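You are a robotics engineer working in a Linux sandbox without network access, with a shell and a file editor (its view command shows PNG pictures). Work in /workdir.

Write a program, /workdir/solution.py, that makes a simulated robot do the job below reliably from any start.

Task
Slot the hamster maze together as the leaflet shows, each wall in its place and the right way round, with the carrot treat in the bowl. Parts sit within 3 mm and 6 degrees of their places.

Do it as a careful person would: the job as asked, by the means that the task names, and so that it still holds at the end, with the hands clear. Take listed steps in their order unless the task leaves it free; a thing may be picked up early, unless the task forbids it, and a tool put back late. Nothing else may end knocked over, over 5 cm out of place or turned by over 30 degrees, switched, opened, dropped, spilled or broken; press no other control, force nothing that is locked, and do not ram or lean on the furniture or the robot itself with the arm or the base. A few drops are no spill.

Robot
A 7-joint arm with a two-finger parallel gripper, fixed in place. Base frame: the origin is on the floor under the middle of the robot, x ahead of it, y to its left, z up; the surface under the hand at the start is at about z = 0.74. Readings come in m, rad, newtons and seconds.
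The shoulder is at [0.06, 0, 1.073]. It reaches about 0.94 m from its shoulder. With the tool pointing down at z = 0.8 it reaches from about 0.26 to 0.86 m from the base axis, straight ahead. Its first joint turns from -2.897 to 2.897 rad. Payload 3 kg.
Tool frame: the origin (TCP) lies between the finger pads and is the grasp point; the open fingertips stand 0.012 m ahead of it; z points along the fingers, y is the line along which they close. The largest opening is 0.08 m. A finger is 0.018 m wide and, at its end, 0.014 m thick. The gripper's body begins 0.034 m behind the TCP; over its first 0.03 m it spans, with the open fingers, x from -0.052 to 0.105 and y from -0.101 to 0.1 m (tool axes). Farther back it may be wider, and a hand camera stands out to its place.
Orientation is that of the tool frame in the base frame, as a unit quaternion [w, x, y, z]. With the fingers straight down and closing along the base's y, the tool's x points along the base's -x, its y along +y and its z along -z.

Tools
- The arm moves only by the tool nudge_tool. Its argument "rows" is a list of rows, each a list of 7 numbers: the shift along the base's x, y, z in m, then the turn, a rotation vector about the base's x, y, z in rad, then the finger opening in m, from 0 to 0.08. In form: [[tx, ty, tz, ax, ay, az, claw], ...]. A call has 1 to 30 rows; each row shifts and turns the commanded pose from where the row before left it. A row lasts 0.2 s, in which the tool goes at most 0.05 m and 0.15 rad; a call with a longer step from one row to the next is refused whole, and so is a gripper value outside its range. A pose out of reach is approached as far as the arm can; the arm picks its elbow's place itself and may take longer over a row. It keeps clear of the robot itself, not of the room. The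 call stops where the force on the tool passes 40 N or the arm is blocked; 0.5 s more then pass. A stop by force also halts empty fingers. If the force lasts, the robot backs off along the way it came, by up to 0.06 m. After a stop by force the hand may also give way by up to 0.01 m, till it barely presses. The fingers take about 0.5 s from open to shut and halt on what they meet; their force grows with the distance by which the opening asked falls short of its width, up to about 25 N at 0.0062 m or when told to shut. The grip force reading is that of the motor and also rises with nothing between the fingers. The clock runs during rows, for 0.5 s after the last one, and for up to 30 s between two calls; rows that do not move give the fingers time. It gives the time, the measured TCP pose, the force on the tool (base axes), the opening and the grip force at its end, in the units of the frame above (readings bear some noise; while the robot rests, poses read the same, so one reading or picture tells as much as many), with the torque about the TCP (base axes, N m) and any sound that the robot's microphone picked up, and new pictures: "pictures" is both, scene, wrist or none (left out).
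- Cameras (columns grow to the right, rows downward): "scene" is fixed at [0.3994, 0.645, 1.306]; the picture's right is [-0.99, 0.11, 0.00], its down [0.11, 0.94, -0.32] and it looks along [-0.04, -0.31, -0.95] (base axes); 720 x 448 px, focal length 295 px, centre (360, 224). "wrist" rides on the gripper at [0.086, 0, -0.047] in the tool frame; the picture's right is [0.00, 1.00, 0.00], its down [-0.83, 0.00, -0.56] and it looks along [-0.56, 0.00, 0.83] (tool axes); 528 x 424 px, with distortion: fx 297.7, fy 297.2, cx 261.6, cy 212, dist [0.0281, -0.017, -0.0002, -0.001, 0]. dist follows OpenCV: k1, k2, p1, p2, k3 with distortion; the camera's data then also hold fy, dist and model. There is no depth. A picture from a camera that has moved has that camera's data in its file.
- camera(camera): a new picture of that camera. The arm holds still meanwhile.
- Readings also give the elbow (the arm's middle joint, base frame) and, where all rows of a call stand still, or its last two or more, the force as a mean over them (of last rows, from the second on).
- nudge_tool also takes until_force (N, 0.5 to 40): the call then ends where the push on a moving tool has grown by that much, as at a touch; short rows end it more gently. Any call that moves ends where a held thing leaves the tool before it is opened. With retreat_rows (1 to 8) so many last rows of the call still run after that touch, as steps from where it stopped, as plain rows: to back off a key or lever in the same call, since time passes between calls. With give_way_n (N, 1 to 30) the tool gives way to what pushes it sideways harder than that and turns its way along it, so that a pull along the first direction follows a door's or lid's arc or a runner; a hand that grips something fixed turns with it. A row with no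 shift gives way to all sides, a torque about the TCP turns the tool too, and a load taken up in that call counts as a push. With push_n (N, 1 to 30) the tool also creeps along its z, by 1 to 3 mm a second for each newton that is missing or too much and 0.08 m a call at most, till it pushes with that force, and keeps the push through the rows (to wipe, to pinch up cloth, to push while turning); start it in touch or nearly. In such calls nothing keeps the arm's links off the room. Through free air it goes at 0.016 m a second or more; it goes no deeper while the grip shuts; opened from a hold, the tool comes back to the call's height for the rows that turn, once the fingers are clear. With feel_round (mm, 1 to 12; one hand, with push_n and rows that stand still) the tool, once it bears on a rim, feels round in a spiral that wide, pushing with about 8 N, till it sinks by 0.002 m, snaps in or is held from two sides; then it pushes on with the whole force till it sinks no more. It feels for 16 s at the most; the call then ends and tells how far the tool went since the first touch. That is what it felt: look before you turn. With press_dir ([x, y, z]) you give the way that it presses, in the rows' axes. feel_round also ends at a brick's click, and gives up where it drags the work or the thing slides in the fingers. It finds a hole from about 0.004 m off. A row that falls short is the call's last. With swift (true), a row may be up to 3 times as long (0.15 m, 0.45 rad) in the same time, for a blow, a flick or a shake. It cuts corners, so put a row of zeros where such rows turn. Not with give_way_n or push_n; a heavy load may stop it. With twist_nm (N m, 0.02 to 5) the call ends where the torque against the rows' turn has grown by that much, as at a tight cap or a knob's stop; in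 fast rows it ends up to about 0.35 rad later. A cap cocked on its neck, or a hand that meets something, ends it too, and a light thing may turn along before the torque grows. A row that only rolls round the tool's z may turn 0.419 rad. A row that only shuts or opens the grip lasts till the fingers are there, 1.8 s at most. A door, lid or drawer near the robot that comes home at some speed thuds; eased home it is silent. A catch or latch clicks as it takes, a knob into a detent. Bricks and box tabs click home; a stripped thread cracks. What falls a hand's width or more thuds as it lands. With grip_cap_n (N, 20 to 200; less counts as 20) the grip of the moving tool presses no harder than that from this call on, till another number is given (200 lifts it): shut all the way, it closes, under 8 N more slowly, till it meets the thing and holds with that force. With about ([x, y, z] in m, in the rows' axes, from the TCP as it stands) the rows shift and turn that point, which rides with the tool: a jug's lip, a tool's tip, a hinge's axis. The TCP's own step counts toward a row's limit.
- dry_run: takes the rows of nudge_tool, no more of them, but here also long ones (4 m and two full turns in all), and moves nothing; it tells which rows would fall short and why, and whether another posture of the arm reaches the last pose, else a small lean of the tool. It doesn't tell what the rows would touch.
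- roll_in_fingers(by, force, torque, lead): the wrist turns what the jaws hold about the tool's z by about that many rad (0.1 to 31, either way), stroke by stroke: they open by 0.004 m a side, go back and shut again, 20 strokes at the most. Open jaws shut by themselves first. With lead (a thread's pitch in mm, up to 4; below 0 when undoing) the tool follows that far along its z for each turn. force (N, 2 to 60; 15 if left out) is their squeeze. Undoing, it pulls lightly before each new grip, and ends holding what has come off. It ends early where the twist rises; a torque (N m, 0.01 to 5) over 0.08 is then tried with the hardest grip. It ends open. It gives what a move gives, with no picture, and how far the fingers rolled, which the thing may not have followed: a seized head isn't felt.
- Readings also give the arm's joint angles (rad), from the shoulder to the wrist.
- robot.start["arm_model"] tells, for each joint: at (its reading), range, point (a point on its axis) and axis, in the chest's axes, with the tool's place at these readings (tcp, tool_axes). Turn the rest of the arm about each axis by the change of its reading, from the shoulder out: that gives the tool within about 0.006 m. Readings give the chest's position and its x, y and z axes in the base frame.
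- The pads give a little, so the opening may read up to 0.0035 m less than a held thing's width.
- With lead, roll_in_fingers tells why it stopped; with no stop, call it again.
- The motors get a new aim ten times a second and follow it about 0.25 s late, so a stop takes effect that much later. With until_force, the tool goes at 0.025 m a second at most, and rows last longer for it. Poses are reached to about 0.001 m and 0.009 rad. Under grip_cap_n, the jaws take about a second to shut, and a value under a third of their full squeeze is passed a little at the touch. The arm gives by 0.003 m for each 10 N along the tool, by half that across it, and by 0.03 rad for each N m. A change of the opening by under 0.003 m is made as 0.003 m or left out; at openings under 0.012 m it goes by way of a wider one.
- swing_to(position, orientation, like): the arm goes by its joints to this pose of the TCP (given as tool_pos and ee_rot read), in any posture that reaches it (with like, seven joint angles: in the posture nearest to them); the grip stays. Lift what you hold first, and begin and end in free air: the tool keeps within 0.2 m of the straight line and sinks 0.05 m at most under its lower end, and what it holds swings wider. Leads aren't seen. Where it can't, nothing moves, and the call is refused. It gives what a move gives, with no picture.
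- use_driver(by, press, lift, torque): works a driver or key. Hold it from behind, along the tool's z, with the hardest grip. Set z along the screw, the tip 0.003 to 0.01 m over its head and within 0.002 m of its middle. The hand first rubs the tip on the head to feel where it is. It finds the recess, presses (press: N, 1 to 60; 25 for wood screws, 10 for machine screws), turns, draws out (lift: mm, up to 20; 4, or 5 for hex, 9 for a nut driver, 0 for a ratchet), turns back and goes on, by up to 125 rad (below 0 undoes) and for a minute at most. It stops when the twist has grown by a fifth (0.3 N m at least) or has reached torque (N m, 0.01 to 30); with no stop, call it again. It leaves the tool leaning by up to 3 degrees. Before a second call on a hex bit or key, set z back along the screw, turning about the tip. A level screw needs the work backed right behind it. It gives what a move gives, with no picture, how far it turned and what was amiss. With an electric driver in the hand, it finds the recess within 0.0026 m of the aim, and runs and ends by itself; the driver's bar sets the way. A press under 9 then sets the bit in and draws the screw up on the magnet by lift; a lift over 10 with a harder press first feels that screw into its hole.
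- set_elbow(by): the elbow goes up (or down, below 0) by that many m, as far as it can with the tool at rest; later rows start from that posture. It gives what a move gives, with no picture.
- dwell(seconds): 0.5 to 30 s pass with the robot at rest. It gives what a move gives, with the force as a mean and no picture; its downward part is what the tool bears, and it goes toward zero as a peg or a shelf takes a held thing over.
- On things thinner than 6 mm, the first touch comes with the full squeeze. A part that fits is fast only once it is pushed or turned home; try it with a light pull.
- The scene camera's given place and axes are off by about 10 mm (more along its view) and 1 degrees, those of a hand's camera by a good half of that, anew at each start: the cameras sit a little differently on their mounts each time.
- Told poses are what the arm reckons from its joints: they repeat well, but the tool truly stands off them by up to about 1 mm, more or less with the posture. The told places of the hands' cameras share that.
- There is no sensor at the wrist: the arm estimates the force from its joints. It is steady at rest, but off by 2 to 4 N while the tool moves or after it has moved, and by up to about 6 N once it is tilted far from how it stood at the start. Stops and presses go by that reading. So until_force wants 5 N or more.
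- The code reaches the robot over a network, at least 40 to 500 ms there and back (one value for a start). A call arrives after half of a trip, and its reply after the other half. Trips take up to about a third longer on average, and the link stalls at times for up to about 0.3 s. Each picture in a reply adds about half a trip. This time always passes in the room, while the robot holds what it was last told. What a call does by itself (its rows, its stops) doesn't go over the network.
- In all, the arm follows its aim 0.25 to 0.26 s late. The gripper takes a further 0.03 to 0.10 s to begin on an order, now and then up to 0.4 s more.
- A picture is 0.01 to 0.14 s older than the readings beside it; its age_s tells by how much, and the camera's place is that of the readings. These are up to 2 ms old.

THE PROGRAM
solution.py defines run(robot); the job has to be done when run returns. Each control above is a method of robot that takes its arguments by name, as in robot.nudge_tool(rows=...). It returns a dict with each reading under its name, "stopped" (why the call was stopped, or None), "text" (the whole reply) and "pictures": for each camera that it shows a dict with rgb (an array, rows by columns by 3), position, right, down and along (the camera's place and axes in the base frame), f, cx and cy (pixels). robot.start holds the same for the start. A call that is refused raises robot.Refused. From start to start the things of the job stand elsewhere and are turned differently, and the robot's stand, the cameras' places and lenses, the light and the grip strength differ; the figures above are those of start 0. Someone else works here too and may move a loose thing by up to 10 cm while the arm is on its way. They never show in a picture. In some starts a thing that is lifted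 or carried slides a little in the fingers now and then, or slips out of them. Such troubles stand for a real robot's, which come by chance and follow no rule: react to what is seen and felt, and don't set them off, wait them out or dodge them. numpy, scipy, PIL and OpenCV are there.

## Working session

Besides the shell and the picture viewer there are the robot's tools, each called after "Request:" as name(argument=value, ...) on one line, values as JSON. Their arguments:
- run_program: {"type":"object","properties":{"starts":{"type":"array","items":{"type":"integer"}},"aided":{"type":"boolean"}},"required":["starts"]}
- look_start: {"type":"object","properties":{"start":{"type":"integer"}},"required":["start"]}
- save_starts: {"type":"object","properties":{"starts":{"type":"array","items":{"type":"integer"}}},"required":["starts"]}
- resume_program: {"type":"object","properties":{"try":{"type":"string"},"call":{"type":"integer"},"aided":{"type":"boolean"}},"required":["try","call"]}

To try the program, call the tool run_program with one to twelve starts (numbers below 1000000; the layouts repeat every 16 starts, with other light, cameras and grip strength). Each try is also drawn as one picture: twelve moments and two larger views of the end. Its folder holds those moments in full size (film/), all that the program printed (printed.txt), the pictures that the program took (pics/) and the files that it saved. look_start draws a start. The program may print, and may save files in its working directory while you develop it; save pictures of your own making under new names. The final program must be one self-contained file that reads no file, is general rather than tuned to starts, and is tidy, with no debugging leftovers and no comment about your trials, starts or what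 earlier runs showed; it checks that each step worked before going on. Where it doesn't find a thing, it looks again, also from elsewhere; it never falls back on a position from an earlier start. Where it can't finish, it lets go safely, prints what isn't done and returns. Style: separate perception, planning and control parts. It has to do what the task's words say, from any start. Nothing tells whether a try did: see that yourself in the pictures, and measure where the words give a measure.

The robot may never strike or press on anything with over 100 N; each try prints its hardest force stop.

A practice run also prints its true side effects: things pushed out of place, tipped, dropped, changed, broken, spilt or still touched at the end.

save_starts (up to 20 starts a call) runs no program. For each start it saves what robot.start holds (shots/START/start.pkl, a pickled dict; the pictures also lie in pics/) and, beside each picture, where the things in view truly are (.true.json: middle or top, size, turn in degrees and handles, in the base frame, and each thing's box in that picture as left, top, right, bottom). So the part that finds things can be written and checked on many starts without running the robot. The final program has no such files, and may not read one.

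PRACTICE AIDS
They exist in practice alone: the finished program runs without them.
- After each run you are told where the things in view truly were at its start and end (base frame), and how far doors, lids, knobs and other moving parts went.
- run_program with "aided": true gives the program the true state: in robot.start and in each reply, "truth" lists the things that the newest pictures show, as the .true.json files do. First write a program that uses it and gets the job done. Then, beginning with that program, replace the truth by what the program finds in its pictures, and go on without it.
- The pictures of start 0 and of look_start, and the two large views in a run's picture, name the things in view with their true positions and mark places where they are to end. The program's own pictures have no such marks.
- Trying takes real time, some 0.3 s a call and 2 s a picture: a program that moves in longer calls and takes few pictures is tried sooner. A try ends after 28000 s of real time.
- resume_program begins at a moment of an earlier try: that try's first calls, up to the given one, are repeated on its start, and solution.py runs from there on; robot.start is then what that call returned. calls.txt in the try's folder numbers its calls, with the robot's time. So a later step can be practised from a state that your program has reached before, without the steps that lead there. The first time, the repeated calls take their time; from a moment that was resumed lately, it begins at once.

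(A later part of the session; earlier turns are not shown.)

```bash
cd /workdir && cat src/40_parts.py
```

```text
def hues(rgb):
    """The logarithms of red to green and of blue to green."""
    logs = np.log(np.maximum(rgb, 0) + 4)
    return np.stack([logs[..., 0] - logs[..., 1], logs[..., 2] - logs[..., 1]], axis=-1)


def colour_mask(part, rgb):
    """The pixels that have the colour of a bowl, a carrot or a post's head."""
    red, blue = np.moveaxis(hues(cv2.GaussianBlur(rgb, (0, 0), 1.1)), -1, 0)
    if isinstance(part, Bowl):
        return ndimage.binary_fill_holes((blue - red > 0.33) & (blue > 0.06))
    if isinstance(part, Carrot):
        return (red > 0.6) & (blue < -0.65)
    return (red > 0.9) & (blue > -0.7) if part.colour == "red" else (red < -0.35) & (blue < -0.25)


def spots(part, view):
    """Middles of the coloured patches that may be a bowl, a carrot or a post's head, the likeliest first."""
    height, area = (BOWL_HEIGHT, 0.001) if isinstance(part, Bowl) else (part.width, 0.0003)
    mask = colour_mask(part, view.picture.rgb)
    if not len(rows):
        return []
    ground = view.picture.on_level(view.eye, np.c_[columns, rows], BOARD_Z + height / 2)
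    mask[rows, columns] = ~hidden([Box(box.frame, box.half + 0.003) for box in view.blockers], view.eye, ground)
    labels, count = ndimage.label(ndimage.binary_opening(mask, iterations=2))
    found = []
    for label in range(1, count + 1):
        hull = cv2.convexHull(np.argwhere(labels == label)[:, ::-1].astype(np.int32))
        pixels = np.argwhere(cv2.fillConvexPoly(np.zeros(mask.shape, np.uint8), hull, 1))[:, ::-1]
        point = view.picture.on_level(view.eye, pixels.mean(axis=0), BOARD_Z + height / 2)[0]
        point = view.picture.on_level(view.eye, pixels.mean(axis=0), ground_level(point) + height / 2)[0]
        depth = apply(inverse(view.eye), point)[2]
        misfit = abs(np.log(len(pixels) * depth ** 2 / view.picture.focal.prod() / area))
        if misfit < 1.3 and abs(point[0]) < 0.6 and -0.26 < point[1] < 0.25:
            found.append((misfit, point))
    return [point for _, point in sorted(found, key=lambda item: item[0])]


@dataclass
class Cue:
    """Edges to look for in an image of a view. `outline` gives them for a camera place in the part's frame."""
    view: View
    image: np.ndarray
    outline: Callable
    contrast: float


def fit_pose(cues, starts, spread, pivot, reaches=(5, 3, 2)):
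    """Fits a part's pose to its edges. From each start it may shift and turn about the pivot by about `spread`.

    Returns the best pose and the share of its edges that were found.
    """
    def frame_of(p):
        return start @ pose(p[:3] + pivot, p[3:6]) @ pose(np.negative(pivot))

    def misses(p):
        back = inverse(frame_of(p))
        return np.concatenate([e.misses(back @ cue.view.eye) for e, cue in zip(edges, cues)])

    results = []
    for start in starts:
        fit = np.zeros(6)
        for reach in reaches:
            frame = frame_of(fit)
            edges = [cue.view.edges(cue.image, frame, cue.outline(apply(inverse(frame), cue.view.eye[:3, 3])),
                                    reach, cue.contrast) for cue in cues]
            fit = robust_fit(misses, fit, np.maximum(spread, 1e-7), max(0.25 * reach, 0.5))
        good = np.sum(np.exp(-0.5 * (misses(fit) / 0.7) ** 2))
        results.append((frame_of(fit), good / max(sum(e.sought for e in edges), 20)))
    return max(results, key=lambda result: result[1])


def likeliest(cues, frames, shifts, count):
    """Of all the frames, each moved by all the shifts, those whose outlines lie best on the pictures' edges."""
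    scores = np.zeros((len(frames), len(shifts)))
    for cue in cues:
        picture, eye = cue.view.picture, cue.view.eye
        slopes = [cv2.Sobel(cv2.GaussianBlur(cue.image, (0, 0), 1.3), -1, *way) / 8 for way in ((1, 0), (0, 1))]
        for row, frame in zip(scores, frames):
            outline = cue.outline(apply(inverse(frame), eye[:3, 3])).moved(frame)
            outline = outline.only(cue.view.shows(outline.points))
            if len(outline.points):
                pixels = picture.project(eye, outline.points + shifts[:, None])
                slope = sum(np.atleast_3d(sample(image, pixels)) * normal[:, None]
                            for image, normal in zip(slopes, outline.normals(picture, eye).T))
                slope = slope[..., 0] if cue.image.ndim == 2 else np.linalg.norm(slope, axis=2)
                row += np.tanh(slope / (2 * cue.contrast)).sum(axis=1)
    found = []
    for _ in range(count):
        k, j = np.unravel_index(np.argmax(scores), scores.shape)
        scores[k, np.linalg.norm(shifts - shifts[j], axis=1) < 0.005] = -np.inf
        found.append(shifted(frames[k], shifts[j]))
    return found


def grid(*axes):
    return np.stack(np.meshgrid(*axes, indexing="ij"), axis=-1).reshape(-1, len(axes))


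AROUND = grid(np.arange(-14, 15, 2), np.arange(-14, 15, 2), (-4, 0, 4)) * MM


def round_sides(eye, low, high, count):
    """The two lines that bound a round piece, from a (radius, z) to a higher one, as seen from a point."""
    (r0, z0), (r1, z1) = low, high
    facing = unit(eye * (1, 1, 0))
    cos = np.clip((r0 + (r1 - r0) * (eye[2] - z0) / (z1 - z0)) / np.linalg.norm(eye[:2]), -0.9, 0.9)
    outs = [cos * facing + way * np.sqrt(1 - cos ** 2) * np.cross(EZ, facing) for way in (-1, 1)]
    return Outline.join([Outline.line(r0 * out + z0 * EZ, r1 * out + z1 * EZ, -out, count) for out in outs])


def round_end(eye, radius, z, inward, count):
    """The arc that bounds the end of a round piece as seen from a point; the piece lies `inward` along z of it."""
    ring = Outline.circle((0, 0, z), radius, 3 * count, -1)
    return ring.only(ring.toward @ unit(eye * (1, 1, 0)) * np.sign((eye[2] - z) * inward) < -0.5)


def bowl_cues(view):
    def rim(eye):
        if eye[2] < BOWL_HEIGHT:
            return round_end(eye, BOWL_RADIUS, BOWL_HEIGHT, -1, 14)
        top = (0, 0, BOWL_HEIGHT)
        return Outline.join([Outline.circle(top, BOWL_BORE, 40), Outline.circle(top, BOWL_RADIUS, 40, -1)])

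    def body(eye):
        return Outline.join([round_end(eye, BOWL_FOOT, 0.0008, 1, 16),
                             round_sides(eye, (BOWL_FOOT, 0.002), (BOWL_FOOT, 0.010), 6),
                             round_sides(eye, (BOWL_RADIUS, 0.018), (BOWL_RADIUS, 0.026), 4)])

    return [Cue(view, view.picture.rgb @ np.float32([-0.4, 0, 1]), rim, 2.0), Cue(view, view.picture.rgb, body, 4.0)]


def carrot_cues(view):
    def outline(eye):
        half, parts = CARROT_SIDE / 2, []
        for along, a, b in ((EX, EY, EZ), (EY, EZ, EX), (EZ, EX, EY)):
            for one, other in ((a, b), (a, -b), (-a, b), (-a, -b)):
                if (eye @ one > half) != (eye @ other > half):
                    middle = (one + other) * half
                    parts.append(Outline.line(middle - 0.8 * half * along, middle + 0.8 * half * along, -one - other, 7))
        return Outline.join(parts)

    red, green, _ = cv2.split(view.picture.rgb)
    return [Cue(view, np.clip((red - green) / (red + green + 15), 0.05, 0.4), outline, 0.025)]


def post_cues(view):
    def body(eye):
        neck, shoulder = POST_HEAD_SPAN
        return Outline.join([round_sides(eye, (POST_RADIUS, 0.016), (POST_RADIUS, 0.085), 14),
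                             round_end(eye, POST_HEAD_RADIUS, neck, 1, 10),
                             round_sides(eye, (POST_HEAD_RADIUS, neck + 0.001), (POST_HEAD_RADIUS, shoulder - 0.001), 3),
                             round_sides(eye, (0.0060, shoulder + 0.003), (0.0027, POST_HEIGHT - 0.001), 5),
                             round_end(eye, 0.002, POST_HEIGHT, -1, 6)])

    def tip(eye):
        return Outline.join([round_end(eye, POST_RADIUS, 0.0013, 1, 12),
                             round_sides(eye, (POST_RADIUS, 0.003), (POST_RADIUS, 0.016), 5)])

    return [Cue(view, view.picture.rgb, body, 4.0), Cue(view, view.picture.rgb @ np.float32([1, 0, -1.5]), tip, 2.0)]


def wall_profile(shape):
    """The straight edges of a wall without its doorways, in the wall's middle plane."""
    half, height, (low, high) = shape.half, shape.height, shape.slot_span
    joints = np.r_[-half, shape.slots, half]
    parts = [Outline.line((side * half, 0, 0.003), (side * half, 0, height - 0.003), -side * EX, 10) for side in (-1, 1)]
    parts += [Outline.line((slot + side * 0.0023, 0, low + 0.005), (slot + side * 0.0023, 0, high - 0.005), side * EX, 4)
              for slot in shape.slots for side in (-1, 1)]
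    for left, right in zip(joints[:-1], joints[1:]):
        count = round((right - left) / 0.012)
        parts.append(Outline.line((left + 0.004, 0, height), (right - 0.004, 0, height), -EZ, count))
    return Outline.join(parts)


def wall_cues(view, shape, profile=None):
    profile = profile or wall_profile(shape)

    def outline(eye):
        cut_hidden = np.sign(np.sum((eye - profile.points) * profile.toward, axis=1))
        return Outline(profile.points + np.outer(cut_hidden * np.sign(eye[1]) * THICKNESS / 2, EY),
                       profile.along, profile.toward)

    return [Cue(view, view.picture.rgb, outline, 5.0)]


def cues_of(part, views):
    if isinstance(part, Wall):
        return [cue for view in views for cue in wall_cues(view, part.shape)]
    return [cue for view in views for cue in {Bowl: bowl_cues, Carrot: carrot_cues, Post: post_cues}[type(part)](view)]


def locate_bowl(bowl, views, middle):
    """The bowl near a point. It may stand askew, as over the board's edge, or lie on its side."""
    def best(leans):
        starts = likeliest(cues, [pose(middle, lean) @ pose(-bowl.middle) for lean in leans], AROUND, 8)
        return fit_pose(cues, starts, (0.005, 0.005, 0.004, 0.2, 0.2, 0), bowl.middle)

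    cues, ways = cues_of(bowl, views), Outline.circle(np.zeros(3), 1, 24).points
    frame, share = best([0 * EX, *25 * DEG * ways[::3]])
    if share < 0.55:
        frame, share = max((frame, share), best([np.pi * EX, *90 * DEG * ways]), key=lambda result: result[1])
    level = ground_level(frame[:3, 3])
    if tilt(frame) < 8 * DEG and abs(frame[2, 3] - level) < 0.004:
        rim = apply(frame, (0, 0, BOWL_HEIGHT))
        return fit_pose(cues, [pose((*rim[:2], level))], (0.003, 0.003, 0.0002, 0, 0, 0), bowl.middle, (3, 2))
    return frame, share


def locate_carrot(carrot, views, middle):
    """The carrot near a point: flat on the ground, unless it fits much better askew."""
    cues, turns = cues_of(carrot, views), np.outer((0, 22, 45, 67), EZ) * DEG
    starts = likeliest(cues, [pose(middle, turn) for turn in turns], AROUND, 4)
    free = fit_pose(cues, starts, (0.004, 0.004, 0.004, 0.2, 0.2, 0.4), carrot.middle)
    middle = np.r_[free[0][:2, 3], ground_level(free[0][:3, 3]) + CARROT_SIDE / 2]
    flat = fit_pose(cues, [pose(middle, turn) for turn in turns], (0.004, 0.004, 0.0005, 0, 0, 0.4), carrot.middle)
    return flat if flat[1] > 0.75 * free[1] else free


def locate_post(post, views, head):
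    """A post that lies with its head near a point."""
    cues, pivot = cues_of(post, views), POST_HEAD_Z * EZ
    starts = [pose(head, turn * DEG * EZ) @ pose(rotvec=88 * DEG * EY) @ pose(-pivot) for turn in range(0, 360, 8)]
    return fit_pose(cues, starts, (0.004, 0.004, 0.004, 0.1, 0.1, 0), pivot, (8, 4, 2))


def confirm(part, views, frame):
    """A part at a pose where it was left. A bowl or a post may also lean, or have stuck a little above it."""
    if isinstance(part, Wall):
        return fit_pose(cues_of(part, views), [frame], (0.001, 0.0005, 0.0003, 0.02, 0.002, 0.002), np.zeros(3), (2, 2))
    cues = cues_of(part, views)
    leaning = [frame @ pose(rotvec=lean * DEG) for lean in grid(range(-4, 5), range(-4, 5), [0])]
    starts = [frame] + likeliest(cues, leaning, np.outer(range(0, 14, 2), MM * EZ), 4)
    return fit_pose(cues, starts, (0.002, 0.002, 0.004, 0.03, 0.03, 0), np.zeros(3))


def carrot_in_bowl(carrot, view, bowl):
    """Whether enough orange shows in the mouth of the bowl."""
    mouth = np.vstack([Outline.circle(BOWL_HEIGHT * EZ, radius, count).points
                       for radius, count in ((0.003, 6), (0.007, 14), (0.011, 22))])
    pixels = view.picture.project(view.eye, apply(bowl, mouth))
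    return sample(colour_mask(carrot, view.picture.rgb).astype(np.float32), pixels[None]).mean() > 0.1


def face_points(frame, eye, xs, zs):
    """Points on the face of a wall that is turned to the camera."""
    side = np.sign(apply(inverse(frame), eye[:3, 3])[1]) * (THICKNESS / 2 + 1e-4)
    return apply(frame, np.stack(np.meshgrid(xs, side, zs), axis=-1).reshape(-1, 3))


def wall_colour(view, shape, frame):
    xs = np.add.outer(shape.bays, (-0.015, -0.005, 0.005, 0.015)).ravel()
    points = face_points(frame, view.eye, xs, shape.height - np.array([0.008, 0.013]))
    return hues(np.median(view.colours(points), axis=0))


def right_way_round(wall, view, frame):
    """The wall's pose, or that pose turned end for end, whichever puts its doorways where they show."""
    shape, marks = wall.shape, []
    for bay in shape.bays:
        z = shape.door_height - np.array([0.005, 0.008, 0.011])
        door, card = (np.log(np.maximum(view.colours(face_points(frame, view.eye, bay + np.array(xs), z)), 0) + 4)
                      for xs in ((-0.006, 0.0, 0.006), (-0.024, 0.024)))
        change = np.median(door, axis=0) - np.median(card, axis=0)
        marks.append(np.linalg.norm(change - 0.7 * change.mean()))
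    turned_round = np.dot(marks, wall.doors[::-1]) > np.dot(marks, wall.doors) + 0.15
    return frame @ pose(rotvec=np.pi * EZ) if turned_round else frame


def place_in_slot(views, shape, slot):
    """Finds how far along its slot a racked wall stands, by its ends and slits."""
    profile = wall_profile(shape)
    profile = profile.only((profile.along[:, 2] > 0.5) & (profile.points[:, 2] > RAIL_Z - BOARD_Z))
    starts = [slot @ pose(shift * MM * EX) for shift in range(-36, 37, 6)]
    found, share = fit_pose([cue for view in views for cue in wall_cues(view, shape, profile)], starts,
                            (0.005, 0.0003, 0, 0.01, 0, 0), np.zeros(3), (4, 2))
    return slot @ pose((inverse(slot) @ found)[0, 3] * EX), share


def clamped(part, frame):
    """A part's pose in the tool frame as the closing jaws leave it: in their middle, with its y across them."""
    up = unit(frame[:3, 2] * (1, 0, 1))
    across = EY * (np.sign(frame[1, 1]) if isinstance(part, Wall) else 1)
    result = pose(frame[:3, 3] * (1, 0, 1))
    result[:3, :3] = np.array([np.cross(across, up), across, up]).T
    return result


class Held:
    """A part in the fingers. `in_hand` is its pose in the tool frame."""

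    def __init__(self, part, tool):
        self.part = part
        self.in_hand = self.gripped = clamped(part, inverse(tool) @ part.frame)
        self.pivot = inverse(self.gripped)[:3, 3]

    def slid(self, along, up, turn):
        return self.gripped @ pose(self.pivot + (along, 0, up), turn * EY) @ pose(-self.pivot)

    def measure(self, view):
        """Brings `in_hand` up to date. Returns False if the part has moved too far to be followed."""
        return True


class HeldRound(Held):
    """Follows a bowl or a post in the fingers by its edges."""

    def measure(self, view):
        def fit(starts, spread):
            return fit_pose(cues, [view.tool @ start for start in starts], spread, self.pivot)

        cues = cues_of(self.part, [view])
        turns = np.arange(-9, 10, 3) if isinstance(self.part, Post) else (-8, 0, 8)
        frame, share = fit([self.gripped], (0.0007, 0.0003, 0.0007, 0.01, 0.01, 0))
        if share < 0.75:
            moved = fit([self.in_hand] + [self.slid(0, up * MM, turn * DEG) for up in range(-15, 4, 3) for turn in turns],
                        (0.0015, 0.0003, 0.0015, 0.01, 0.03, 0))
            if moved[1] > share + 0.1:
                frame, share = moved
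        if share > 0.3:
            self.in_hand = inverse(view.tool) @ frame
        self.share = share
        return True


class HeldWall(Held):
    """Follows a wall in the fingers by the pattern of its corrugated top edge, which the camera sees from close by."""

    def __init__(self, part, view):
        super().__init__(part, view.tool)
        shape = part.shape
        self.camera = inverse(view.tool) @ view.eye
        xs = np.arange(-shape.half + 0.003, shape.half - 0.003, 0.0004)
        self.strip = np.stack(np.meshgrid(xs, np.array([-1.1, 0, 1.1]) * MM, shape.height), axis=-1)[:, :, 0]
        pixels = view.picture.project(self.camera, apply(self.gripped, self.strip))
        keep = view.picture.contains(pixels[1], 6) & (np.abs(xs - self.pivot[0]) > 0.014)
        if shape is LONG:
            keep &= np.min(np.abs(xs[:, None] - shape.slots), axis=1) > 0.006
        self.strip = self.strip[:, keep]
        self.slide = np.zeros(3)
        self.pattern = self.read(view.picture, self.slide[None])[0][0]

    def read(self, picture, slides):
        """The top edge's pattern for each slide (along, up, turn), and where it lies in the picture."""
        x, y, z = np.moveaxis(self.strip - self.pivot, -1, 0)
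        along, up, turn = slides.T[..., None, None]
        cos, sin = np.cos(turn), np.sin(turn)
        points = np.stack(np.broadcast_arrays(along + cos * x + sin * z, y, up - sin * x + cos * z), axis=-1)
        pixels = picture.project(self.camera, apply(self.gripped, points + self.pivot))
        grey = np.log(cv2.GaussianBlur(picture.rgb.sum(axis=2), (0, 0), 1.0) + 20)
        values = sample(grey, pixels.reshape(len(slides), -1, 2)).reshape(pixels.shape[:-1])
        return values - ndimage.gaussian_filter1d(values, 12, axis=2), picture.contains(pixels)

    def likeness(self, picture, slides):
        values, inside = self.read(picture, slides)
        a, b = values * inside, self.pattern * inside
        match = np.sum(a * b, axis=(1, 2)) / np.sqrt(np.sum(a * a, axis=(1, 2)) * np.sum(b * b, axis=(1, 2)) + 1e-9)
        return match * np.minimum(inside.mean(axis=(1, 2)) + 0.25, 1)

    def measure(self, view):
        def best(slides):
            likeness = self.likeness(view.picture, slides)
            score = likeness - np.minimum(0.03 * np.linalg.norm(slides[:, :2], axis=1) / MM, 0.06)
            return slides[np.argmax(score)], likeness[np.argmax(score)]

        slide, likeness = best(np.vstack([grid([0], [0], np.arange(-6, 6, 0.1) * DEG), self.slide]))
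        for scale in (0.4, 0.3, 0.3, 0.2, 0.1, 0.05):
            slide, likeness = best(slide + scale * grid(*[np.arange(-2, 3)] * 3) * (MM, MM, DEG))
        self.share = likeness
        if likeness < 0.75 or np.abs(slide[:2]).max() > 0.002:
            return False
        self.slide, self.in_hand = slide, self.slid(*slide)
        return True


def follow(part, view):
    """Begins to follow a part that has just been gripped, as far as the camera can see it."""
    held = Held(part, view.tool)
    if isinstance(part, Wall):
        return HeldWall(part, view) if shows_top_edge(inverse(held.in_hand)) else held
    return held if isinstance(part, Carrot) else HeldRound(part, view.tool)


def shows_top_edge(hold):
    """Whether the camera has a good view of the top edge of a wall that is held like this."""
    return abs(hold[2, 0]) < 5 * DEG and hold[0, 3] * hold[0, 0] < 0.062
```

```bash
cd /workdir && cat src/50_plan.py src/60_arm.py
```

```text
# ----------------------------------------------------------------------------------------------
# Planning
# ----------------------------------------------------------------------------------------------

def tool_down(position, yaw=0.0, lean=0.0):
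    """Fingers down, closing along x with the camera toward -y; then leant (camera lower) and turned about z."""
    down = np.array([[0, -1, 0, 0], [-1, 0, 0, 0], [0, 0, -1, 0], [0, 0, 0, 1.0]])
    return pose(position, yaw * EZ) @ pose(rotvec=lean * EX) @ down


def camera_at(position, yaw=0.0, lean=0.0):
    return tool_down(position, yaw, lean) @ pose(-MOUNT[:3, 3])


def yaw_of(tool):
    return np.arctan2(-tool[1, 1], -tool[0, 1])


def viewpoint(target, distance, yaw=0.0, lean=0.0, swing=0.0):
    """The tool pose that shows the target from a distance, clear of the fingers; `swing` takes it round to one side."""
    tool = tool_down(target, yaw, lean) @ pose(-MOUNT[:3, 3] - distance * np.array([-0.45, 0, 0.89]))
    return turned(tool, swing * pose(rotvec=yaw * EZ)[:3, 1], target)


class Reach:
    """The arm's kinematics with the elbow straight up, for poses in the board frame."""

    MARGINS = np.array([0.1, 0.1, 0.1, 0.12, 0.2, 0.15, 0.15])
    LEAST_BEND, NEAREST, MIDDLE = 0.7, 0.26, 0.5

    def __init__(self, start):
        model = start["arm_model"]
        self.chest = pose(start["chest position"])
        self.points, self.axes, self.at = (np.array(model[key], float) for key in ("point", "axis", "at"))
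        self.axes = unit(self.axes)
        self.tool = pose(model["tcp"], Rotation.from_matrix(np.array(model["tool_axes"]).T).as_rotvec())
        self.low, self.high = np.array(model["range"]).T + [self.MARGINS, -self.MARGINS]
        self.low[3] = self.LEAST_BEND
        self.board = np.eye(4)

    def forward(self, joints):
        """The tool's pose in the chest's frame, and its Jacobian."""
        frame, points, axes = np.eye(4), [], []
        for point, axis, angle in zip(self.points, self.axes, joints - self.at):
            points.append(apply(frame, point))
            axes.append(frame[:3, :3] @ axis)
            step = pose(rotvec=angle * axis)
            step[:3, 3] = point - step[:3, :3] @ point
            frame = frame @ step
        frame = frame @ self.tool
        return frame, np.hstack([np.cross(axes, frame[:3, 3] - np.array(points)), axes]).T

    def bearing(self, target):
        position = (inverse(self.chest) @ self.board @ target)[:3, 3] - self.points[0]
        return np.arctan2(position[1], position[0])

    def roll(self, target):
        """About where the last joint stands for this pose."""
        closing = (self.board @ target)[:3, 1]
        middle = (self.low[6] + self.high[6]) / 2
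        return (self.bearing(target) + np.arctan2(closing[0], closing[1]) - middle + np.pi) % (2 * np.pi) - np.pi + middle

    def joints(self, target):
        """Joint angles that reach the pose with room to spare, or None."""
        goal = inverse(self.chest) @ self.board @ target
        if np.linalg.norm(goal[:2, 3]) < self.NEAREST:
            return None
        joints = np.clip([self.bearing(target), 0.4, 0, 1.8, 0, 0.9, self.roll(target)], self.low, self.high)
        for _ in range(25):
            frame, jacobian = self.forward(joints)
            error = np.concatenate(difference(goal, frame))
            if np.abs(error).max() < 5e-4:
                return joints
            jacobian[:, 2] = 0
            step = jacobian.T @ np.linalg.solve(jacobian @ jacobian.T + 1e-4 * np.eye(6), error)
            joints = np.clip(joints + step / max(1, np.abs(step).max() / 0.4), self.low, self.high)
        return None

    def easy(self, target):
        """The pose, moved toward the middle of the arm's range as far as needed to be easily reached, or None."""
        shoulder = apply(inverse(self.board) @ self.chest, self.points[0])
        outward = (target[:3, 3] - shoulder) * (1, 1, 0)
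        way = unit(outward) * np.sign(self.MIDDLE - np.linalg.norm(outward))
        for distance in np.arange(0, 0.16, 0.015):
            joints = self.joints(shifted(target, distance * way))
            if joints is not None and joints[3] > 1.0:
                return shifted(target, distance * way)
        return None

    def route(self, start, goal, step=np.inf):
        """Poses from start to goal, at most about `step` apart, that turn the wrist the way which its last joint allows."""
        turn = (self.bearing(goal) - self.roll(goal)) - (self.bearing(start) - self.roll(start))
        shift, rest = difference(goal, turned(start, turn * EZ, start[:3, 3]))
        rest = pose(rotvec=-turn * EZ)[:3, :3] @ rest
        here = start[:3, 3]
        count = 1 + int(max(abs(turn) / 2.0, (np.linalg.norm(shift) + 0.13 * abs(turn)) / step))
        return [shifted(turned(turned(start, k * rest, here), k * turn * EZ, here), k * shift)
                for k in np.arange(1, count + 1) / count]


def box_points(box, spacing):
    axes = [np.linspace(-half, half, max(int(np.ceil(2 * half / spacing)), 1) + 1) for half in box.half]
    points = np.stack(np.meshgrid(*axes), axis=-1).reshape(-1, 3)
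    return apply(box.frame, points[np.any(np.abs(points) > box.half - 1e-9, axis=1)])


HAND_POINTS = np.vstack([box_points(Box.between(low, high), 0.008) for low, high in (
    ((-0.020, -0.101, -0.110), (0.020, 0.101, -0.034)),
    ((-0.052, -0.030, -0.110), (0.035, 0.030, -0.044)),
    ((0.065, -0.022, -0.110), (0.125, 0.022, -0.058)),
    ((0.082, -0.008, -0.058), (0.090, 0.008, -0.046)),
    ((-0.050, -0.050, -0.200), (0.050, 0.050, -0.110)))])
LEAFLET_ROOM = Box.between((-0.25, 0.225, -0.1), (0.35, 0.5, 0.26))
SLIDE = 0.018


def room_for_hand(tool, opening, obstacles, rises=(0.0, 0.02, 0.04, 0.07)):
    """The least gap between the hand and the obstacles as it comes straight down to a pose; below 0 if too tight."""
    fingers = np.vstack([box_points(box, 0.004) for box in finger_boxes(tool, opening)])
    body = apply(tool, HAND_POINTS)
    room = np.inf
    for box in obstacles + [LEAFLET_ROOM]:
        if box.distance(tool[:3, 3]) < 0.25:
            for rise in rises:
                room = min(room, box.distance(body + rise * EZ).min() - 0.006,
                           box.distance(fingers + rise * EZ).min() - 0.0015)
                if room < 0:
                    return room
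    return room


def travel_height(way, opening, load, obstacles):
    """How high the TCP has to be along a way for the hand and its load (boxes in the tool frame) to pass over everything."""
    cell, corner = 0.004, np.array([-0.9, -0.9])
    skyline = np.full((450, 450), TABLE_Z, np.float32)
    for corners in sorted((box_points(box, np.inf) for box in obstacles), key=lambda corners: corners[:, 2].max()):
        cv2.fillConvexPoly(skyline, cv2.convexHull(np.int32((corners[:, :2] - corner) / cell)), float(corners[:, 2].max()))
    skyline = ndimage.maximum_filter(skyline, 9)
    points = np.vstack([HAND_POINTS] + [box_points(box, 0.015) for box in finger_boxes(np.eye(4), opening)]
                       + [box_points(box, 0.015) + SLIDE * EZ for box in load])
    height = 0.0
    for tool in way:
        x, y, z = apply(tool, points).T
        rows, columns = np.clip(np.int32(([y, x] - corner[:, None]) / cell), 0, len(skyline) - 1)
        height = max(height, np.max(skyline[rows, columns] - z) + tool[2, 3] + 0.015)
    return height


def holds(part):
    """Ways to hold a part, as (cost, the tool's pose in the part's frame)."""
    found = []
    if isinstance(part, Wall):
        for yaw, along, lean, depth in product((90, -90), (0, 5, -5, 10, -10, 30, -30, 40, -40, 50, -50, 60, -60),
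                                               (0, 10, 20, 30), (20, 11)):
            hold = tool_down((along * MM, 0, part.shape.height - depth * MM), yaw * DEG, lean * DEG)
            if wall_box(part.shape, np.eye(4)).distance(apply(hold, HAND_POINTS)).min() > 0.008:
                found.append((abs(along) / 30 + lean / 8 + (20 - depth) / 8, hold))
    elif isinstance(part, Post):
        found = [(0.0, tool_down((0, 0, POST_HEAD_SPAN[0] + 0.002), yaw * DEG)) for yaw in range(0, 360, 30)]
    else:
        bowl = isinstance(part, Bowl)
        fingertip = BOWL_HEIGHT - 0.0125 if bowl else CARROT_SIDE / 2 - 0.007
        yaws = ([(yaw, 0) for yaw in range(0, 360, 15)] if bowl else
                [(yaw + skew, abs(skew) / 15) for yaw in range(0, 360, 90) for skew in (0, 7, -7, 18, -18)])
        for lean in np.array([0, 15, -15, 23, -23, 32, -32, 45, -45]) * DEG:
            z = fingertip + 0.012 * np.cos(lean) + 0.009 * abs(np.sin(lean))
            for yaw, cost in yaws:
                hold = pose(rotvec=yaw * DEG * EZ) @ tool_down((0, -0.008 * np.sin(lean), z), 0, lean)
                found.append((cost + abs(lean) / (25 * DEG), hold))
    return found


def homes(part, floor):
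    """The poses in which a part is at home."""
    if isinstance(part, Wall):
        turns = (0, 180) if part.symmetric else (0,)
    else:
        turns = range(0, 360, 90 if isinstance(part, Carrot) else 15)
    return [floor @ part.home @ pose(rotvec=turn * DEG * EZ) for turn in turns]


def nearest_home(part, floor):
    return min(homes(part, floor), key=lambda home: np.linalg.norm(difference(home, part.frame)[1]))


def at_home(part, floor):
    home = nearest_home(part, floor)
    shift = apply(part.frame, part.middle) - apply(home, part.middle)
    if isinstance(part, Wall):
        return above_home(part, floor) and shift[2] < 0.0022 and abs(part.frame[2, 0]) < DEG
    return np.linalg.norm(shift) < 0.0024 and tilt(part.frame) < 5 * DEG


def above_home(wall, floor):
    """Whether a wall has entered its place all along, though it may not be right down."""
    ends = np.outer((-1, 1), wall.shape.half * EX)
    offsets = apply(inverse(nearest_home(wall, floor)) @ wall.frame, ends) - ends
    return np.abs(offsets[:, :2]).max() < 0.004 and offsets[:, 2].max() < wall.entry - 0.003 and tilt(wall.frame) < 10 * DEG


def slot_of(wall):
    """The rack slot that a wall stands in, turned the wall's way, or None."""
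    for slot, turn in product(RACKS[LONG] + RACKS[CROSS], (0, np.pi)):
        slot = slot @ pose(rotvec=turn * EZ)
        (along, across, up), (roll, pitch, yaw) = difference(inverse(slot) @ wall.frame, np.eye(4))
        if abs(along) < 0.06 and max(abs(across), abs(up)) < 0.003 and abs(roll) < 8 * DEG and max(abs(pitch), abs(yaw)) < DEG:
            return slot
    return None


def free_slots(wall, obstacles):
    """The poses in which a wall can be stood in its rack."""
    slots = [slot @ pose(rotvec=turn * EZ) for slot in RACKS[wall.shape] for turn in (0, np.pi)]
    return [slot for slot in slots
            if all(box.distance(box_points(wall_box(wall.shape, slot), 0.01)).min() > 0.008 for box in obstacles)]


def open_width(part):
    return part.width + (0.020 if isinstance(part, Wall) else 0.016)


def strain(tool, opening, obstacles, reach):
    """What it costs to be tight for room or at arm's length; infinite where the hand can't get to."""
    room = room_for_hand(tool, opening, obstacles)
    postures = [reach.joints(shifted(tool, rise * EZ)) for rise in (0, 0.13)] if room >= 0 else [None]
    if any(joints is None for joints in postures):
        return np.inf
    return 0.5 * max(0.0, 1 - room / 0.005) + 10 * max(0.0, 0.95 - postures[0][3])


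def awkward(tool, reach):
    """What it costs to have the wrist turned far, or the tool leaning."""
    return 0.25 * (reach.roll(tool) + 0.8) ** 2 + np.arccos(-np.clip(tool[2, 2], -1, 1)) / (60 * DEG) + 3 * abs(tool[2, 1])


def plan_carry(part, candidates, goals, obstacles, reach):
    """The best hold with which the part can be taken and set at one of the goals: (hold, goal) or None."""
    best_cost, best = np.inf, None
    for cost, hold in sorted(((cost + awkward(part.frame @ hold, reach), hold) for cost, hold in candidates),
                             key=lambda item: item[0]):
        if cost >= best_cost:
            break
        cost += strain(part.frame @ hold, open_width(part), obstacles, reach)
        for goal in sorted(goals, key=lambda goal: awkward(goal @ hold, reach)):
            total = cost + 0.3 * awkward(goal @ hold, reach)
            if total >= best_cost:
                break
            total += strain(goal @ hold, part.width + 0.009, obstacles, reach)
            if total < best_cost:
                best_cost, best = total, (hold, goal)
    return best


# ----------------------------------------------------------------------------------------------
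# Control
# ----------------------------------------------------------------------------------------------

class Arm:
    """Moves the tool. Poses and forces are in `frame`: the base frame at first, later the board's."""

    def __init__(self, robot):
        self.robot, self.reply = robot, robot.start
        self.frame = np.eye(4)
        self.commanded = tool_pose(self.reply)
        self.opening = min(self.reply["finger_gap"], 0.08)

    @property
    def tool(self):
        return inverse(self.frame) @ tool_pose(self.reply)

    @property
    def aim(self):
        return inverse(self.frame) @ self.commanded

    @property
    def force(self):
        return self.frame[:3, :3].T @ self.reply.get("mean force", self.reply["contact_force"])

    @property
    def gap(self):
        return self.reply["finger_gap"]

    @property
    def joints(self):
        return np.array(self.reply["joint angles"])

    def move(self, *poses, pace=0.04, turn=0.14, rest=1, **options):
        """Goes straight through the poses at up to `pace` m a row. Returns why it was stopped, or None."""
        rows = []
        for target in poses:
            shift, rotvec = difference(self.frame @ target, self.commanded)
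            count = max(1, int(np.ceil(max(np.linalg.norm(shift) / pace, np.linalg.norm(rotvec) / turn))))
            shares = np.r_[0.5, np.ones(count - 1), 0.5] / count if count > 1 else [1.0]
            rows += [[*(share * shift), *(share * rotvec), self.opening] for share in shares]
            self.commanded = self.frame @ target
        rows = np.array(rows + [[0] * 6 + [self.opening]] * rest, float)
        for part in np.array_split(rows, -(-len(rows) // 30)):
            self.reply = self.robot.nudge_tool(rows=part.tolist(), **options)
            stopped = self.reply["stopped"] or ("out of reach" if "out of reach" in self.reply["text"] else None)
            if stopped:
                self.commanded = tool_pose(self.reply)
                if "left the tool" in stopped:
                    raise Trouble("it slipped out of the fingers")
                return stopped
        return None

    def lower(self, z, force=6.0, pace=0.005):
        """Goes straight down to a height, or until the tool meets something. Returns whether it met something."""
        return bool(self.move(at_height(self.aim, z), pace=pace, until_force=force))

    def rub(self, poses, force):
        """Goes through the poses while it presses down with a steady force."""
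        self.move(*poses, push_n=force, press_dir=[0, 0, -1], rest=2)
        self.commanded = tool_pose(self.reply)

    def press(self, force):
        self.rub([self.aim] * 8, force)

    def grip(self, opening, **options):
        self.opening = opening
        self.move(rest=1, **options)

    def raise_elbow(self):
        """Brings the elbow back up if it has wandered to one side."""
        if abs(self.joints[2]) > 0.7:
            self.reply = self.robot.set_elbow(by=0.2)

    def look(self, camera="wrist"):
        return Picture(self.robot.camera(camera=camera)["pictures"][camera], self.gap)
```

```bash
cd /workdir && cat src/70_job.py
```

```text
# ----------------------------------------------------------------------------------------------
# The job
# ----------------------------------------------------------------------------------------------

FLOOR_VIEWS = [viewpoint((0, -0.02, 0), 0.30, 0, -10 * DEG), viewpoint((0.11, -0.04, 0), 0.27, 0, -25 * DEG),
               viewpoint((-0.11, -0.04, 0), 0.27, 0, -25 * DEG), viewpoint((0, -0.02, 0), 0.22, 90 * DEG),
               viewpoint((0, -0.02, 0), 0.22, -45 * DEG)]
RACK_VIEWS = {LONG: camera_at((-0.303, -0.09, 0.235)), CROSS: camera_at((0.14, 0.0, 0.195), -90 * DEG)}
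OVERVIEWS = {shape: [viewpoint((x, 0.01, 0), 0.40, 0, lean * DEG, swing * DEG) for lean, swing in ((-3, 16), (-22, -16))]
             for shape, x in ((LONG, -0.15), (CROSS, 0.13))}
SEARCH_PLACES = np.array([(x, y, BOARD_Z) for y in (-0.15, 0.05) for x in (-0.22, 0.17, 0.0, -0.42, 0.38)])
ATTEMPTS = 12
SEATED = 0.0025


class Job:
    def __init__(self, robot):
        self.start = robot.start
        self.arm, self.reach = Arm(robot), Reach(robot.start)
        self.parts, self.done = leaflet_parts(), []
        self.survey = self.held = self.before = None
        self.latest = {}
        for kind, frames in ((self.walls(LONG), RACKS[LONG]), (self.walls(CROSS), RACKS[CROSS]), (self.posts(), POST_STANDS)):
            for part, frame in zip(kind, frames):
                part.frame = frame

    def walls(self, shape):
        return [part for part in self.parts if isinstance(part, Wall) and part.shape is shape]

    def posts(self):
        return [part for part in self.parts if isinstance(part, Post)]

    def others(self, part=None):
        return [box for other in self.parts if other is not part and other.frame is not None
                for box in other.boxes(other.frame)]

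    def obstacles(self, part=None):
        return fixed_boxes() + self.others(part)

    # Getting about

    def travel(self, goal):
        """Goes up, across and down to a pose, over everything on the board."""
        arm, part = self.arm, self.held and self.held.part
        load = part.boxes(self.held.in_hand) if part else []
        height = travel_height([arm.aim] + self.reach.route(arm.aim, goal, 0.015), arm.opening, load, self.obstacles(part))
        start, end = (at_height(tool, max(height, tool[2, 3])) for tool in (arm.aim, goal))
        stopped = arm.move(start, *self.reach.route(start, end), goal, rest=2)
        if stopped:
            raise Trouble(f"the arm was stopped on its way ({stopped})")
        arm.raise_elbow()

    def go_to_look(self, tools):
        """Goes to the first of these poses that can be reached, or near it."""
        for tool in tools:
            tool = self.reach.easy(tool)
            if tool is not None:
                return self.travel(at_height(tool, max(tool[2, 3], travel_height([tool], self.arm.opening, [], self.obstacles()))))
        raise Trouble("a place to look from is out of reach")

    def look(self, part=None):
        return self.survey.sighted(self.survey.view(self.arm.look(), self.others(part)))

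    def look_at(self, point, distance, yaw, part=None, swing=0.0):
        """A view of a point, with the wrist near a given yaw, from where nothing known is in the way if that can be."""
        tools = [viewpoint(point, distance, yaw + turn * DEG, lean * DEG, swing)
                 for lean in (0, -24) for turn in (0, 30, -30, 60, -60, 90, -90)]
        around = point + 0.01 * np.array([EX, -EX, EY, -EY])
        self.go_to_look(sorted(tools, key=lambda tool: hidden(self.others(part), tool @ MOUNT, around).sum()))
        return self.look(part)

    def look_twice(self, part, distance):
        point, yaw = apply(part.frame, part.middle), yaw_of(self.arm.aim)
        return [self.look_at(point, distance, yaw, part, swing * DEG) for swing in (-20, 20)]

    def overview(self, wall):
        """Two views of a wall's rack and of the maze, each time from the same places."""
        views = []
        for tool in OVERVIEWS[wall.shape]:
            self.go_to_look([tool])
            views.append(self.survey.view(self.arm.look(), self.others(wall)))
        self.latest = {wall.shape: views}
        move = self.survey.follow_floor(views)
        for part in self.done:
            part.frame = move @ part.frame
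        return [self.survey.sighted(view) for view in views]

    # Finding things

    def set_board(self, board):
        self.arm.frame = self.reach.board = board

    def find_maze_floor(self):
        arm = self.arm
        self.set_board(find_board([Picture(self.start["pictures"][name], arm.gap) for name in ("scene", "wrist")], arm.tool))
        pictures = []
        for tool in FLOOR_VIEWS:
            self.go_to_look([tool, FLOOR_VIEWS[0]])
            pictures.append(arm.look())
            if len(pictures) == 1:
                board, likeness = match_floor(pictures[0], arm.frame)
                self.set_board(board)
        self.survey = Survey(pictures, arm.frame, self.others())
        self.set_board(self.survey.board)

    def read_rack(self, shape):
        """Tells which wall stands where in a rack, and which way round."""
        self.go_to_look([RACK_VIEWS[shape]])
        view = self.look()
        walls, slots = self.walls(shape), RACKS[shape]
        colours = np.array([wall_colour(view, shape, slot) for slot in slots])
        misfit = np.linalg.norm(np.array([PAINTS[wall.colour] for wall in walls])[:, None] - colours, axis=2)
        for wall, k in zip(walls, linear_sum_assignment(misfit)[1]):
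            wall.frame = slots[k]
        for wall in walls:
            view.blockers = self.others(wall) + finger_boxes(view.tool, view.picture.gap, 0.001)
            frame, share = place_in_slot([view], shape, wall.frame)
            wall.frame = right_way_round(wall, view, frame)

    def read_stands(self):
        """Tells which post is in which stand."""
        self.go_to_look([viewpoint(np.mean([stand[:3, 3] for stand in POST_STANDS], axis=0) + 0.066 * EZ, 0.22)])
        view = self.look()
        redness = [hues(view.colours(apply(stand, POST_HEAD_Z * EZ))[0])[0] for stand in POST_STANDS]
        for post in self.posts():
            post.frame = POST_STANDS[(np.argmax if post.colour == "red" else np.argmin)(redness)]

    def find_small(self, part, near):
        """Looks for a bowl, a carrot or a fallen post, first near a point and then all over the board."""
        locate = {Bowl: locate_bowl, Carrot: locate_carrot, Post: locate_post}[type(part)]
        for place in sorted(SEARCH_PLACES, key=lambda place: np.linalg.norm(place - near)):
            self.go_to_look([viewpoint(place, 0.3)])
            first = self.look(part)
            for spot in spots(part, first)[:3]:
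                views = [first] + [self.look_at(spot, 0.18, 30 * DEG, part, swing * DEG) for swing in (-15, 15)]
                frame, share = locate(part, views, spot)
                if share > 0.4:
                    return frame
        return None

    def find_wall(self, wall, near):
        return None

    def find(self, part):
        """Finds a part again, beginning where it was last seen."""
        last, part.frame = part.frame, None
        near = SEARCH_PLACES[int(isinstance(part, Carrot))] if last is None else apply(last, part.middle)
        part.frame = self.find_wall(part, near) if isinstance(part, Wall) else self.find_small(part, near)
        if part.frame is None:
            raise Trouble(f"the {part.name} was not found")

    def check(self, part):
        """Looks whether a part is where it was left, and notes its pose. Returns whether it is."""
        if isinstance(part, Carrot):
            bowl = self.parts[0]
            return carrot_in_bowl(part, self.look_at(part.frame[:3, 3], 0.16, yaw_of(self.arm.aim), part), bowl.frame)
        views = self.overview(part) if isinstance(part, Wall) else self.look_twice(part, 0.17)
        frame, share = confirm(part, views, part.frame)
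        if share > 0.25:
            part.frame = frame
        return share > 0.25

    # Moving a part

    def take(self, part, hold):
        arm, self.latest = self.arm, {}
        arm.opening = open_width(part)
        self.travel(shifted(part.frame @ hold, 0.042 * EZ))
        if not isinstance(part, Wall):
            view = self.survey.view(arm.look(), self.others(part))
            if view.shows(box_points(part.boxes(part.frame)[-1], 0.005)).mean() > 0.8:
                frame, share = fit_pose(cues_of(part, [view]), [part.frame], (0.001, 0.001, 0.0003, 0, 0, 0), part.middle)
                if share < 0.3:
                    raise Trouble(f"the {part.name} is no longer where it was")
                part.frame = frame
                arm.move(shifted(frame @ hold, 0.030 * EZ), rest=0)
        if arm.lower((part.frame @ hold)[2, 3], pace=0.01):
            raise Trouble(f"the fingers met something at the {part.name}")
        arm.grip(0.0)
        if not part.width / 2 < arm.gap < part.width + 0.007:
            raise Trouble(f"the {part.name} is not in the fingers")
        part.rest = part.frame
        self.held = follow(part, self.survey.view(arm.look(), []))
        arm.move(shifted(arm.aim, 0.015 * EZ), pace=0.008, rest=0)

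    def sight_load(self):
        """Where the held part is now."""
        part = self.held.part
        if self.arm.gap < part.width / 2:
            raise Trouble("it slipped out of the fingers")
        view = self.survey.view(self.arm.look(), self.others(part))
        if not self.held.measure(view):
            raise Trouble("it slid in the fingers")
        frame = view.tool @ self.held.in_hand
        view.blockers += part.boxes(frame)
        over_floor = ground_level(frame[:3, 3]) == 0
        part.frame = self.survey.sighted(view, floor=over_floor, rails=not over_floor).tool @ self.held.in_hand
        return part.frame

    def bring(self, target, rounds):
        """Moves the held part to a pose, by sight."""
        arm = self.arm
        for _ in range(rounds):
            frame = self.sight_load()
            shift, turn = difference(target, frame)
            if np.abs(shift[:2]).max() < 0.0003 and np.abs(turn).max() < 0.15 * DEG and abs(shift[2]) < 0.002:
                break
            if arm.move(shifted(turned(arm.aim, turn, frame[:3, 3]), shift), pace=0.015, rest=2, until_force=12):
                raise Trouble("it met something on its way")

    def work_in(self, goal, along, across, toward=0.0):
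        """Rubs the held part to and fro under a light push so that it drops in. It ends shifted along by `toward`."""
        tool, yaw = self.arm.aim, 0.3 * across / 0.1 * isinstance(self.held.part, Wall)
        steps = [(0, across, 0), (along, 0, yaw), (0, -across, 0), (-along, 0, -yaw), (0, across / 2, 0), (0, 0, 0)]
        self.arm.rub([shifted(turned(tool, turn * EZ, goal[:3, 3]), goal[:3, :2] @ (x + toward, y)) for x, y, turn in steps], 5.0)

    def rises(self, goal):
        """How far each lower corner of the held part is above its place."""
        part = self.held.part
        if isinstance(part, Wall):
            return apply(inverse(goal) @ self.sight_load(), np.outer((-1, 1), part.shape.half * EX))[:, 2]
        return np.full(2, (self.arm.tool @ self.held.in_hand)[2, 3] - goal[2, 3])

    def sink(self, goal, entry):
        """Pushes the held part down into its place for as long as it makes headway. Returns its corners' rises."""
        arm, part = self.arm, self.held.part
        force, rises = 9.0 if isinstance(part, Wall) else 6.0, np.full(2, np.inf)
        for _ in range(4):
            seated = (goal @ inverse(self.held.in_hand))[2, 3]
            if arm.aim[2, 3] < seated + 0.025 or not arm.lower(seated + 0.008, force):
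                arm.lower(seated - 0.005, force, pace=0.002)
            before, rises = rises, self.rises(goal)
            if rises.max() < SEATED or isinstance(part, Post) or rises.sum() > before.sum() - 0.002:
                break
            if rises.max() < min(entry - 0.004, 0.025):
                self.work_in(goal, 0.0005, 0.0005)
            elif entry < 0.02 and np.ptp(rises) > 0.002:
                self.work_in(goal, 0.0005, 0.001, 0.0015 * np.sign(rises[0] - rises[1]))
            else:
                self.work_in(goal, 0.0012, 0.0015)
        return rises

    def seat(self, goal, entry):
        """Sets the held part, from above, into a place that it enters by `entry`. Returns the pose it has got to.

        A wall that sticks deep in the other walls' slits is left there, as drawing it out would lift them too.
        """
        arm, part = self.arm, self.held.part
        hover = shifted(goal, (entry + 0.004) * EZ)
        for offset in np.array([(0, 0, 0), (0, 0, 0), (0, 0.7, 0), (0, -0.7, 0), (1, 0, 0), (-1, 0, 0)]) * MM:
            self.bring(hover @ pose(offset), 3)
            if isinstance(part, Carrot):
                arm.lower((goal @ inverse(self.held.in_hand))[2, 3])
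                return goal
            rises = self.sink(goal, entry)
            if rises.max() < (SEATED if isinstance(part, Wall) else entry / 2):
                return goal
            if rises.max() < entry / 3:
                return shifted(goal, rises.max() * EZ)
            arm.move(shifted(arm.aim, (entry + 0.008 - rises.min()) * EZ), pace=0.01, rest=2)
        raise Trouble(f"the {part.name} does not go into its place")

    def press_home(self, wall):
        """Presses on a wall that stands too high in its place, near each end, and feels how high it is then."""
        arm, home, rises = self.arm, nearest_home(wall, self.survey.floor), []
        arm.grip(0.0)
        for along in (wall.shape.bays[0], wall.shape.bays[-1]):
            top = apply(home, (along, 0, wall.shape.height + FINGERTIP))
            rise = wall.frame[2, 3] - home[2, 3]
            tool = min((tool_down(top, yaw * DEG) for yaw in range(-135, 180, 45)),
                       key=lambda tool: strain(shifted(tool, 0.004 * EZ), 0.0, self.obstacles(wall), self.reach)
                       + awkward(tool, self.reach))
            self.travel(shifted(tool, (rise + 0.02) * EZ))
            arm.lower(top[2] - 0.004, 12.0)
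            arm.press(15.0)
            rises.append(arm.tool[2, 3] - top[2])
            arm.move(shifted(arm.aim, 0.02 * EZ), rest=0)
        wall.frame = shifted(home, max(*rises, 0.0) * EZ)

    def carry_over(self, goal, height):
        self.travel(shifted(goal, (height + SLIDE + 0.012) * EZ) @ inverse(self.held.in_hand))

    def release(self, frame):
        arm, self.held.part.frame, self.held = self.arm, frame, None
        arm.grip(arm.gap + 0.009)
        arm.move(shifted(arm.aim, 0.04 * EZ), pace=0.01, rest=0)

    def plan_home(self, part):
        candidates = [(cost, hold) for cost, hold in holds(part) if not isinstance(part, Wall) or shows_top_edge(hold)]
        return plan_carry(part, candidates, homes(part, self.survey.floor), self.obstacles(part), self.reach)

    def carry_home(self, part, hold, goal):
        self.take(part, hold)
        goal = min(homes(part, self.survey.floor),
                   key=lambda home: np.linalg.norm(difference(home @ inverse(self.held.in_hand), goal @ hold)[1]))
        self.carry_over(goal, part.entry)
        self.release(self.seat(goal, part.entry))

    def handy_slots(self, wall):
        """The free rack slots, first those from which a wall can be carried home."""
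        def cost(slot):
            wall.frame = slot
            return (self.plan_home(wall) is None, np.linalg.norm(slot[:2, 3]))

        frame = wall.frame
        slots = sorted(free_slots(wall, self.others(wall)), key=cost)
        wall.frame = frame
        return slots

    def rack(self):
        """Stands the held wall in the rack. It is first pressed on a rail, which sets it level in the fingers."""
        arm, wall, depth = self.arm, self.held.part, RAIL_Z - BOARD_Z
        hold = inverse(self.held.in_hand)
        for slot in self.handy_slots(wall):
            if strain(slot @ hold, wall.width + 0.009, self.obstacles(wall), self.reach) < np.inf:
                break
        else:
            raise Trouble(f"no slot can be reached with the {wall.name}")
        on_rail = slot @ pose((0, np.mean(RAIL_SIDES), depth))
        self.carry_over(on_rail, 0.02)
        arm.lower((on_rail @ hold)[2, 3] - 0.012, 6.0)
        arm.press(10.0)
        view = self.survey.view(arm.look(), [])
        wall.frame = on_rail
        self.held = follow(wall, view)
        arm.move(shifted(arm.aim, 0.008 * EZ), pace=0.008, rest=2)
        self.seat(slot, depth)
        self.release(slot)
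        frame, share = place_in_slot(self.look_twice(wall, 0.24), wall.shape, slot)
        if share < 0.3:
            raise Trouble(f"the {wall.name} does not stand in its slot")
        wall.frame = frame

    def set_down(self):
        """Lowers the held part where it is until it rests on something, and lets go."""
        arm = self.arm
        arm.lower((at_height(self.held.part.home, TABLE_Z) @ inverse(self.held.in_hand))[2, 3], 5.0)
        self.release(arm.tool @ self.held.in_hand)

    def let_go(self):
        """Frees the hand after a mishap. Returns whether the part's place is known afterwards."""
        arm, part = self.arm, self.held and self.held.part
        try:
            if part and arm.gap > part.width / 2:
                if isinstance(part, Wall):
                    self.rack()
                    return True
                self.carry_over(part.rest, part.entry)
                self.set_down()
        except Trouble as trouble:
            print(f"{part.name}: {trouble}")
            if self.held and arm.gap > part.width / 2:
                self.set_down()
        if self.held:
            part.frame, self.held = arm.tool @ self.held.in_hand, None
        arm.grip(min(arm.gap + 0.012, 0.08))
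        arm.move(at_height(arm.aim, max(arm.aim[2, 3], 0.16)))
        return False

    def rescue(self, wall):
        raise Trouble("no rescue yet")

    def advance(self, part):
        """Takes one step toward bringing a part home. Returns whether its place is known afterwards."""
        if isinstance(part, Wall) and above_home(part, self.survey.floor):
            self.press_home(part)
            return self.check(part)
        if isinstance(part, Wall) and slot_of(part) is None:
            return self.rescue(part)
        plan = self.plan_home(part)
        if plan:
            self.carry_home(part, *plan)
            return self.check(part)
        if isinstance(part, Wall):
            plan = plan_carry(part, holds(part), self.handy_slots(part)[:1], self.obstacles(part), self.reach)
        if not plan:
            raise Trouble(f"the {part.name} can't be reached")
        self.take(part, plan[0])
        self.rack()
        return True

    def fit(self, part):
        """Brings a part home, whatever happens to it on the way. Returns whether it is there."""
        if isinstance(part, Wall):
            self.before = self.latest.get(part.shape) or self.overview(part)
        known = part.frame is not None
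        for _ in range(ATTEMPTS):
            try:
                if not known:
                    self.find(part)
                if at_home(part, self.survey.floor):
                    return True
                known = self.advance(part)
            except Trouble as trouble:
                print(f"{part.name}: {trouble}")
                known = self.let_go()
                if part.frame is None:
                    break
        return False

    def prepare(self):
        self.find_maze_floor()
        for shape in (CROSS, LONG):
            self.read_rack(shape)
        self.read_stands()

    def build(self):
        self.prepare()
        for part in self.parts:
            if part not in self.done:
                if not self.fit(part):
                    break
                self.done.append(part)
        self.go_to_look(FLOOR_VIEWS)


def run(robot):
    job = Job(robot)
    try:
        job.build()
    except Trouble as trouble:
        print(trouble)
    for part in job.parts:
        if part not in job.done:
            print(f"Not done: the {part.name} is not in its place.")
```

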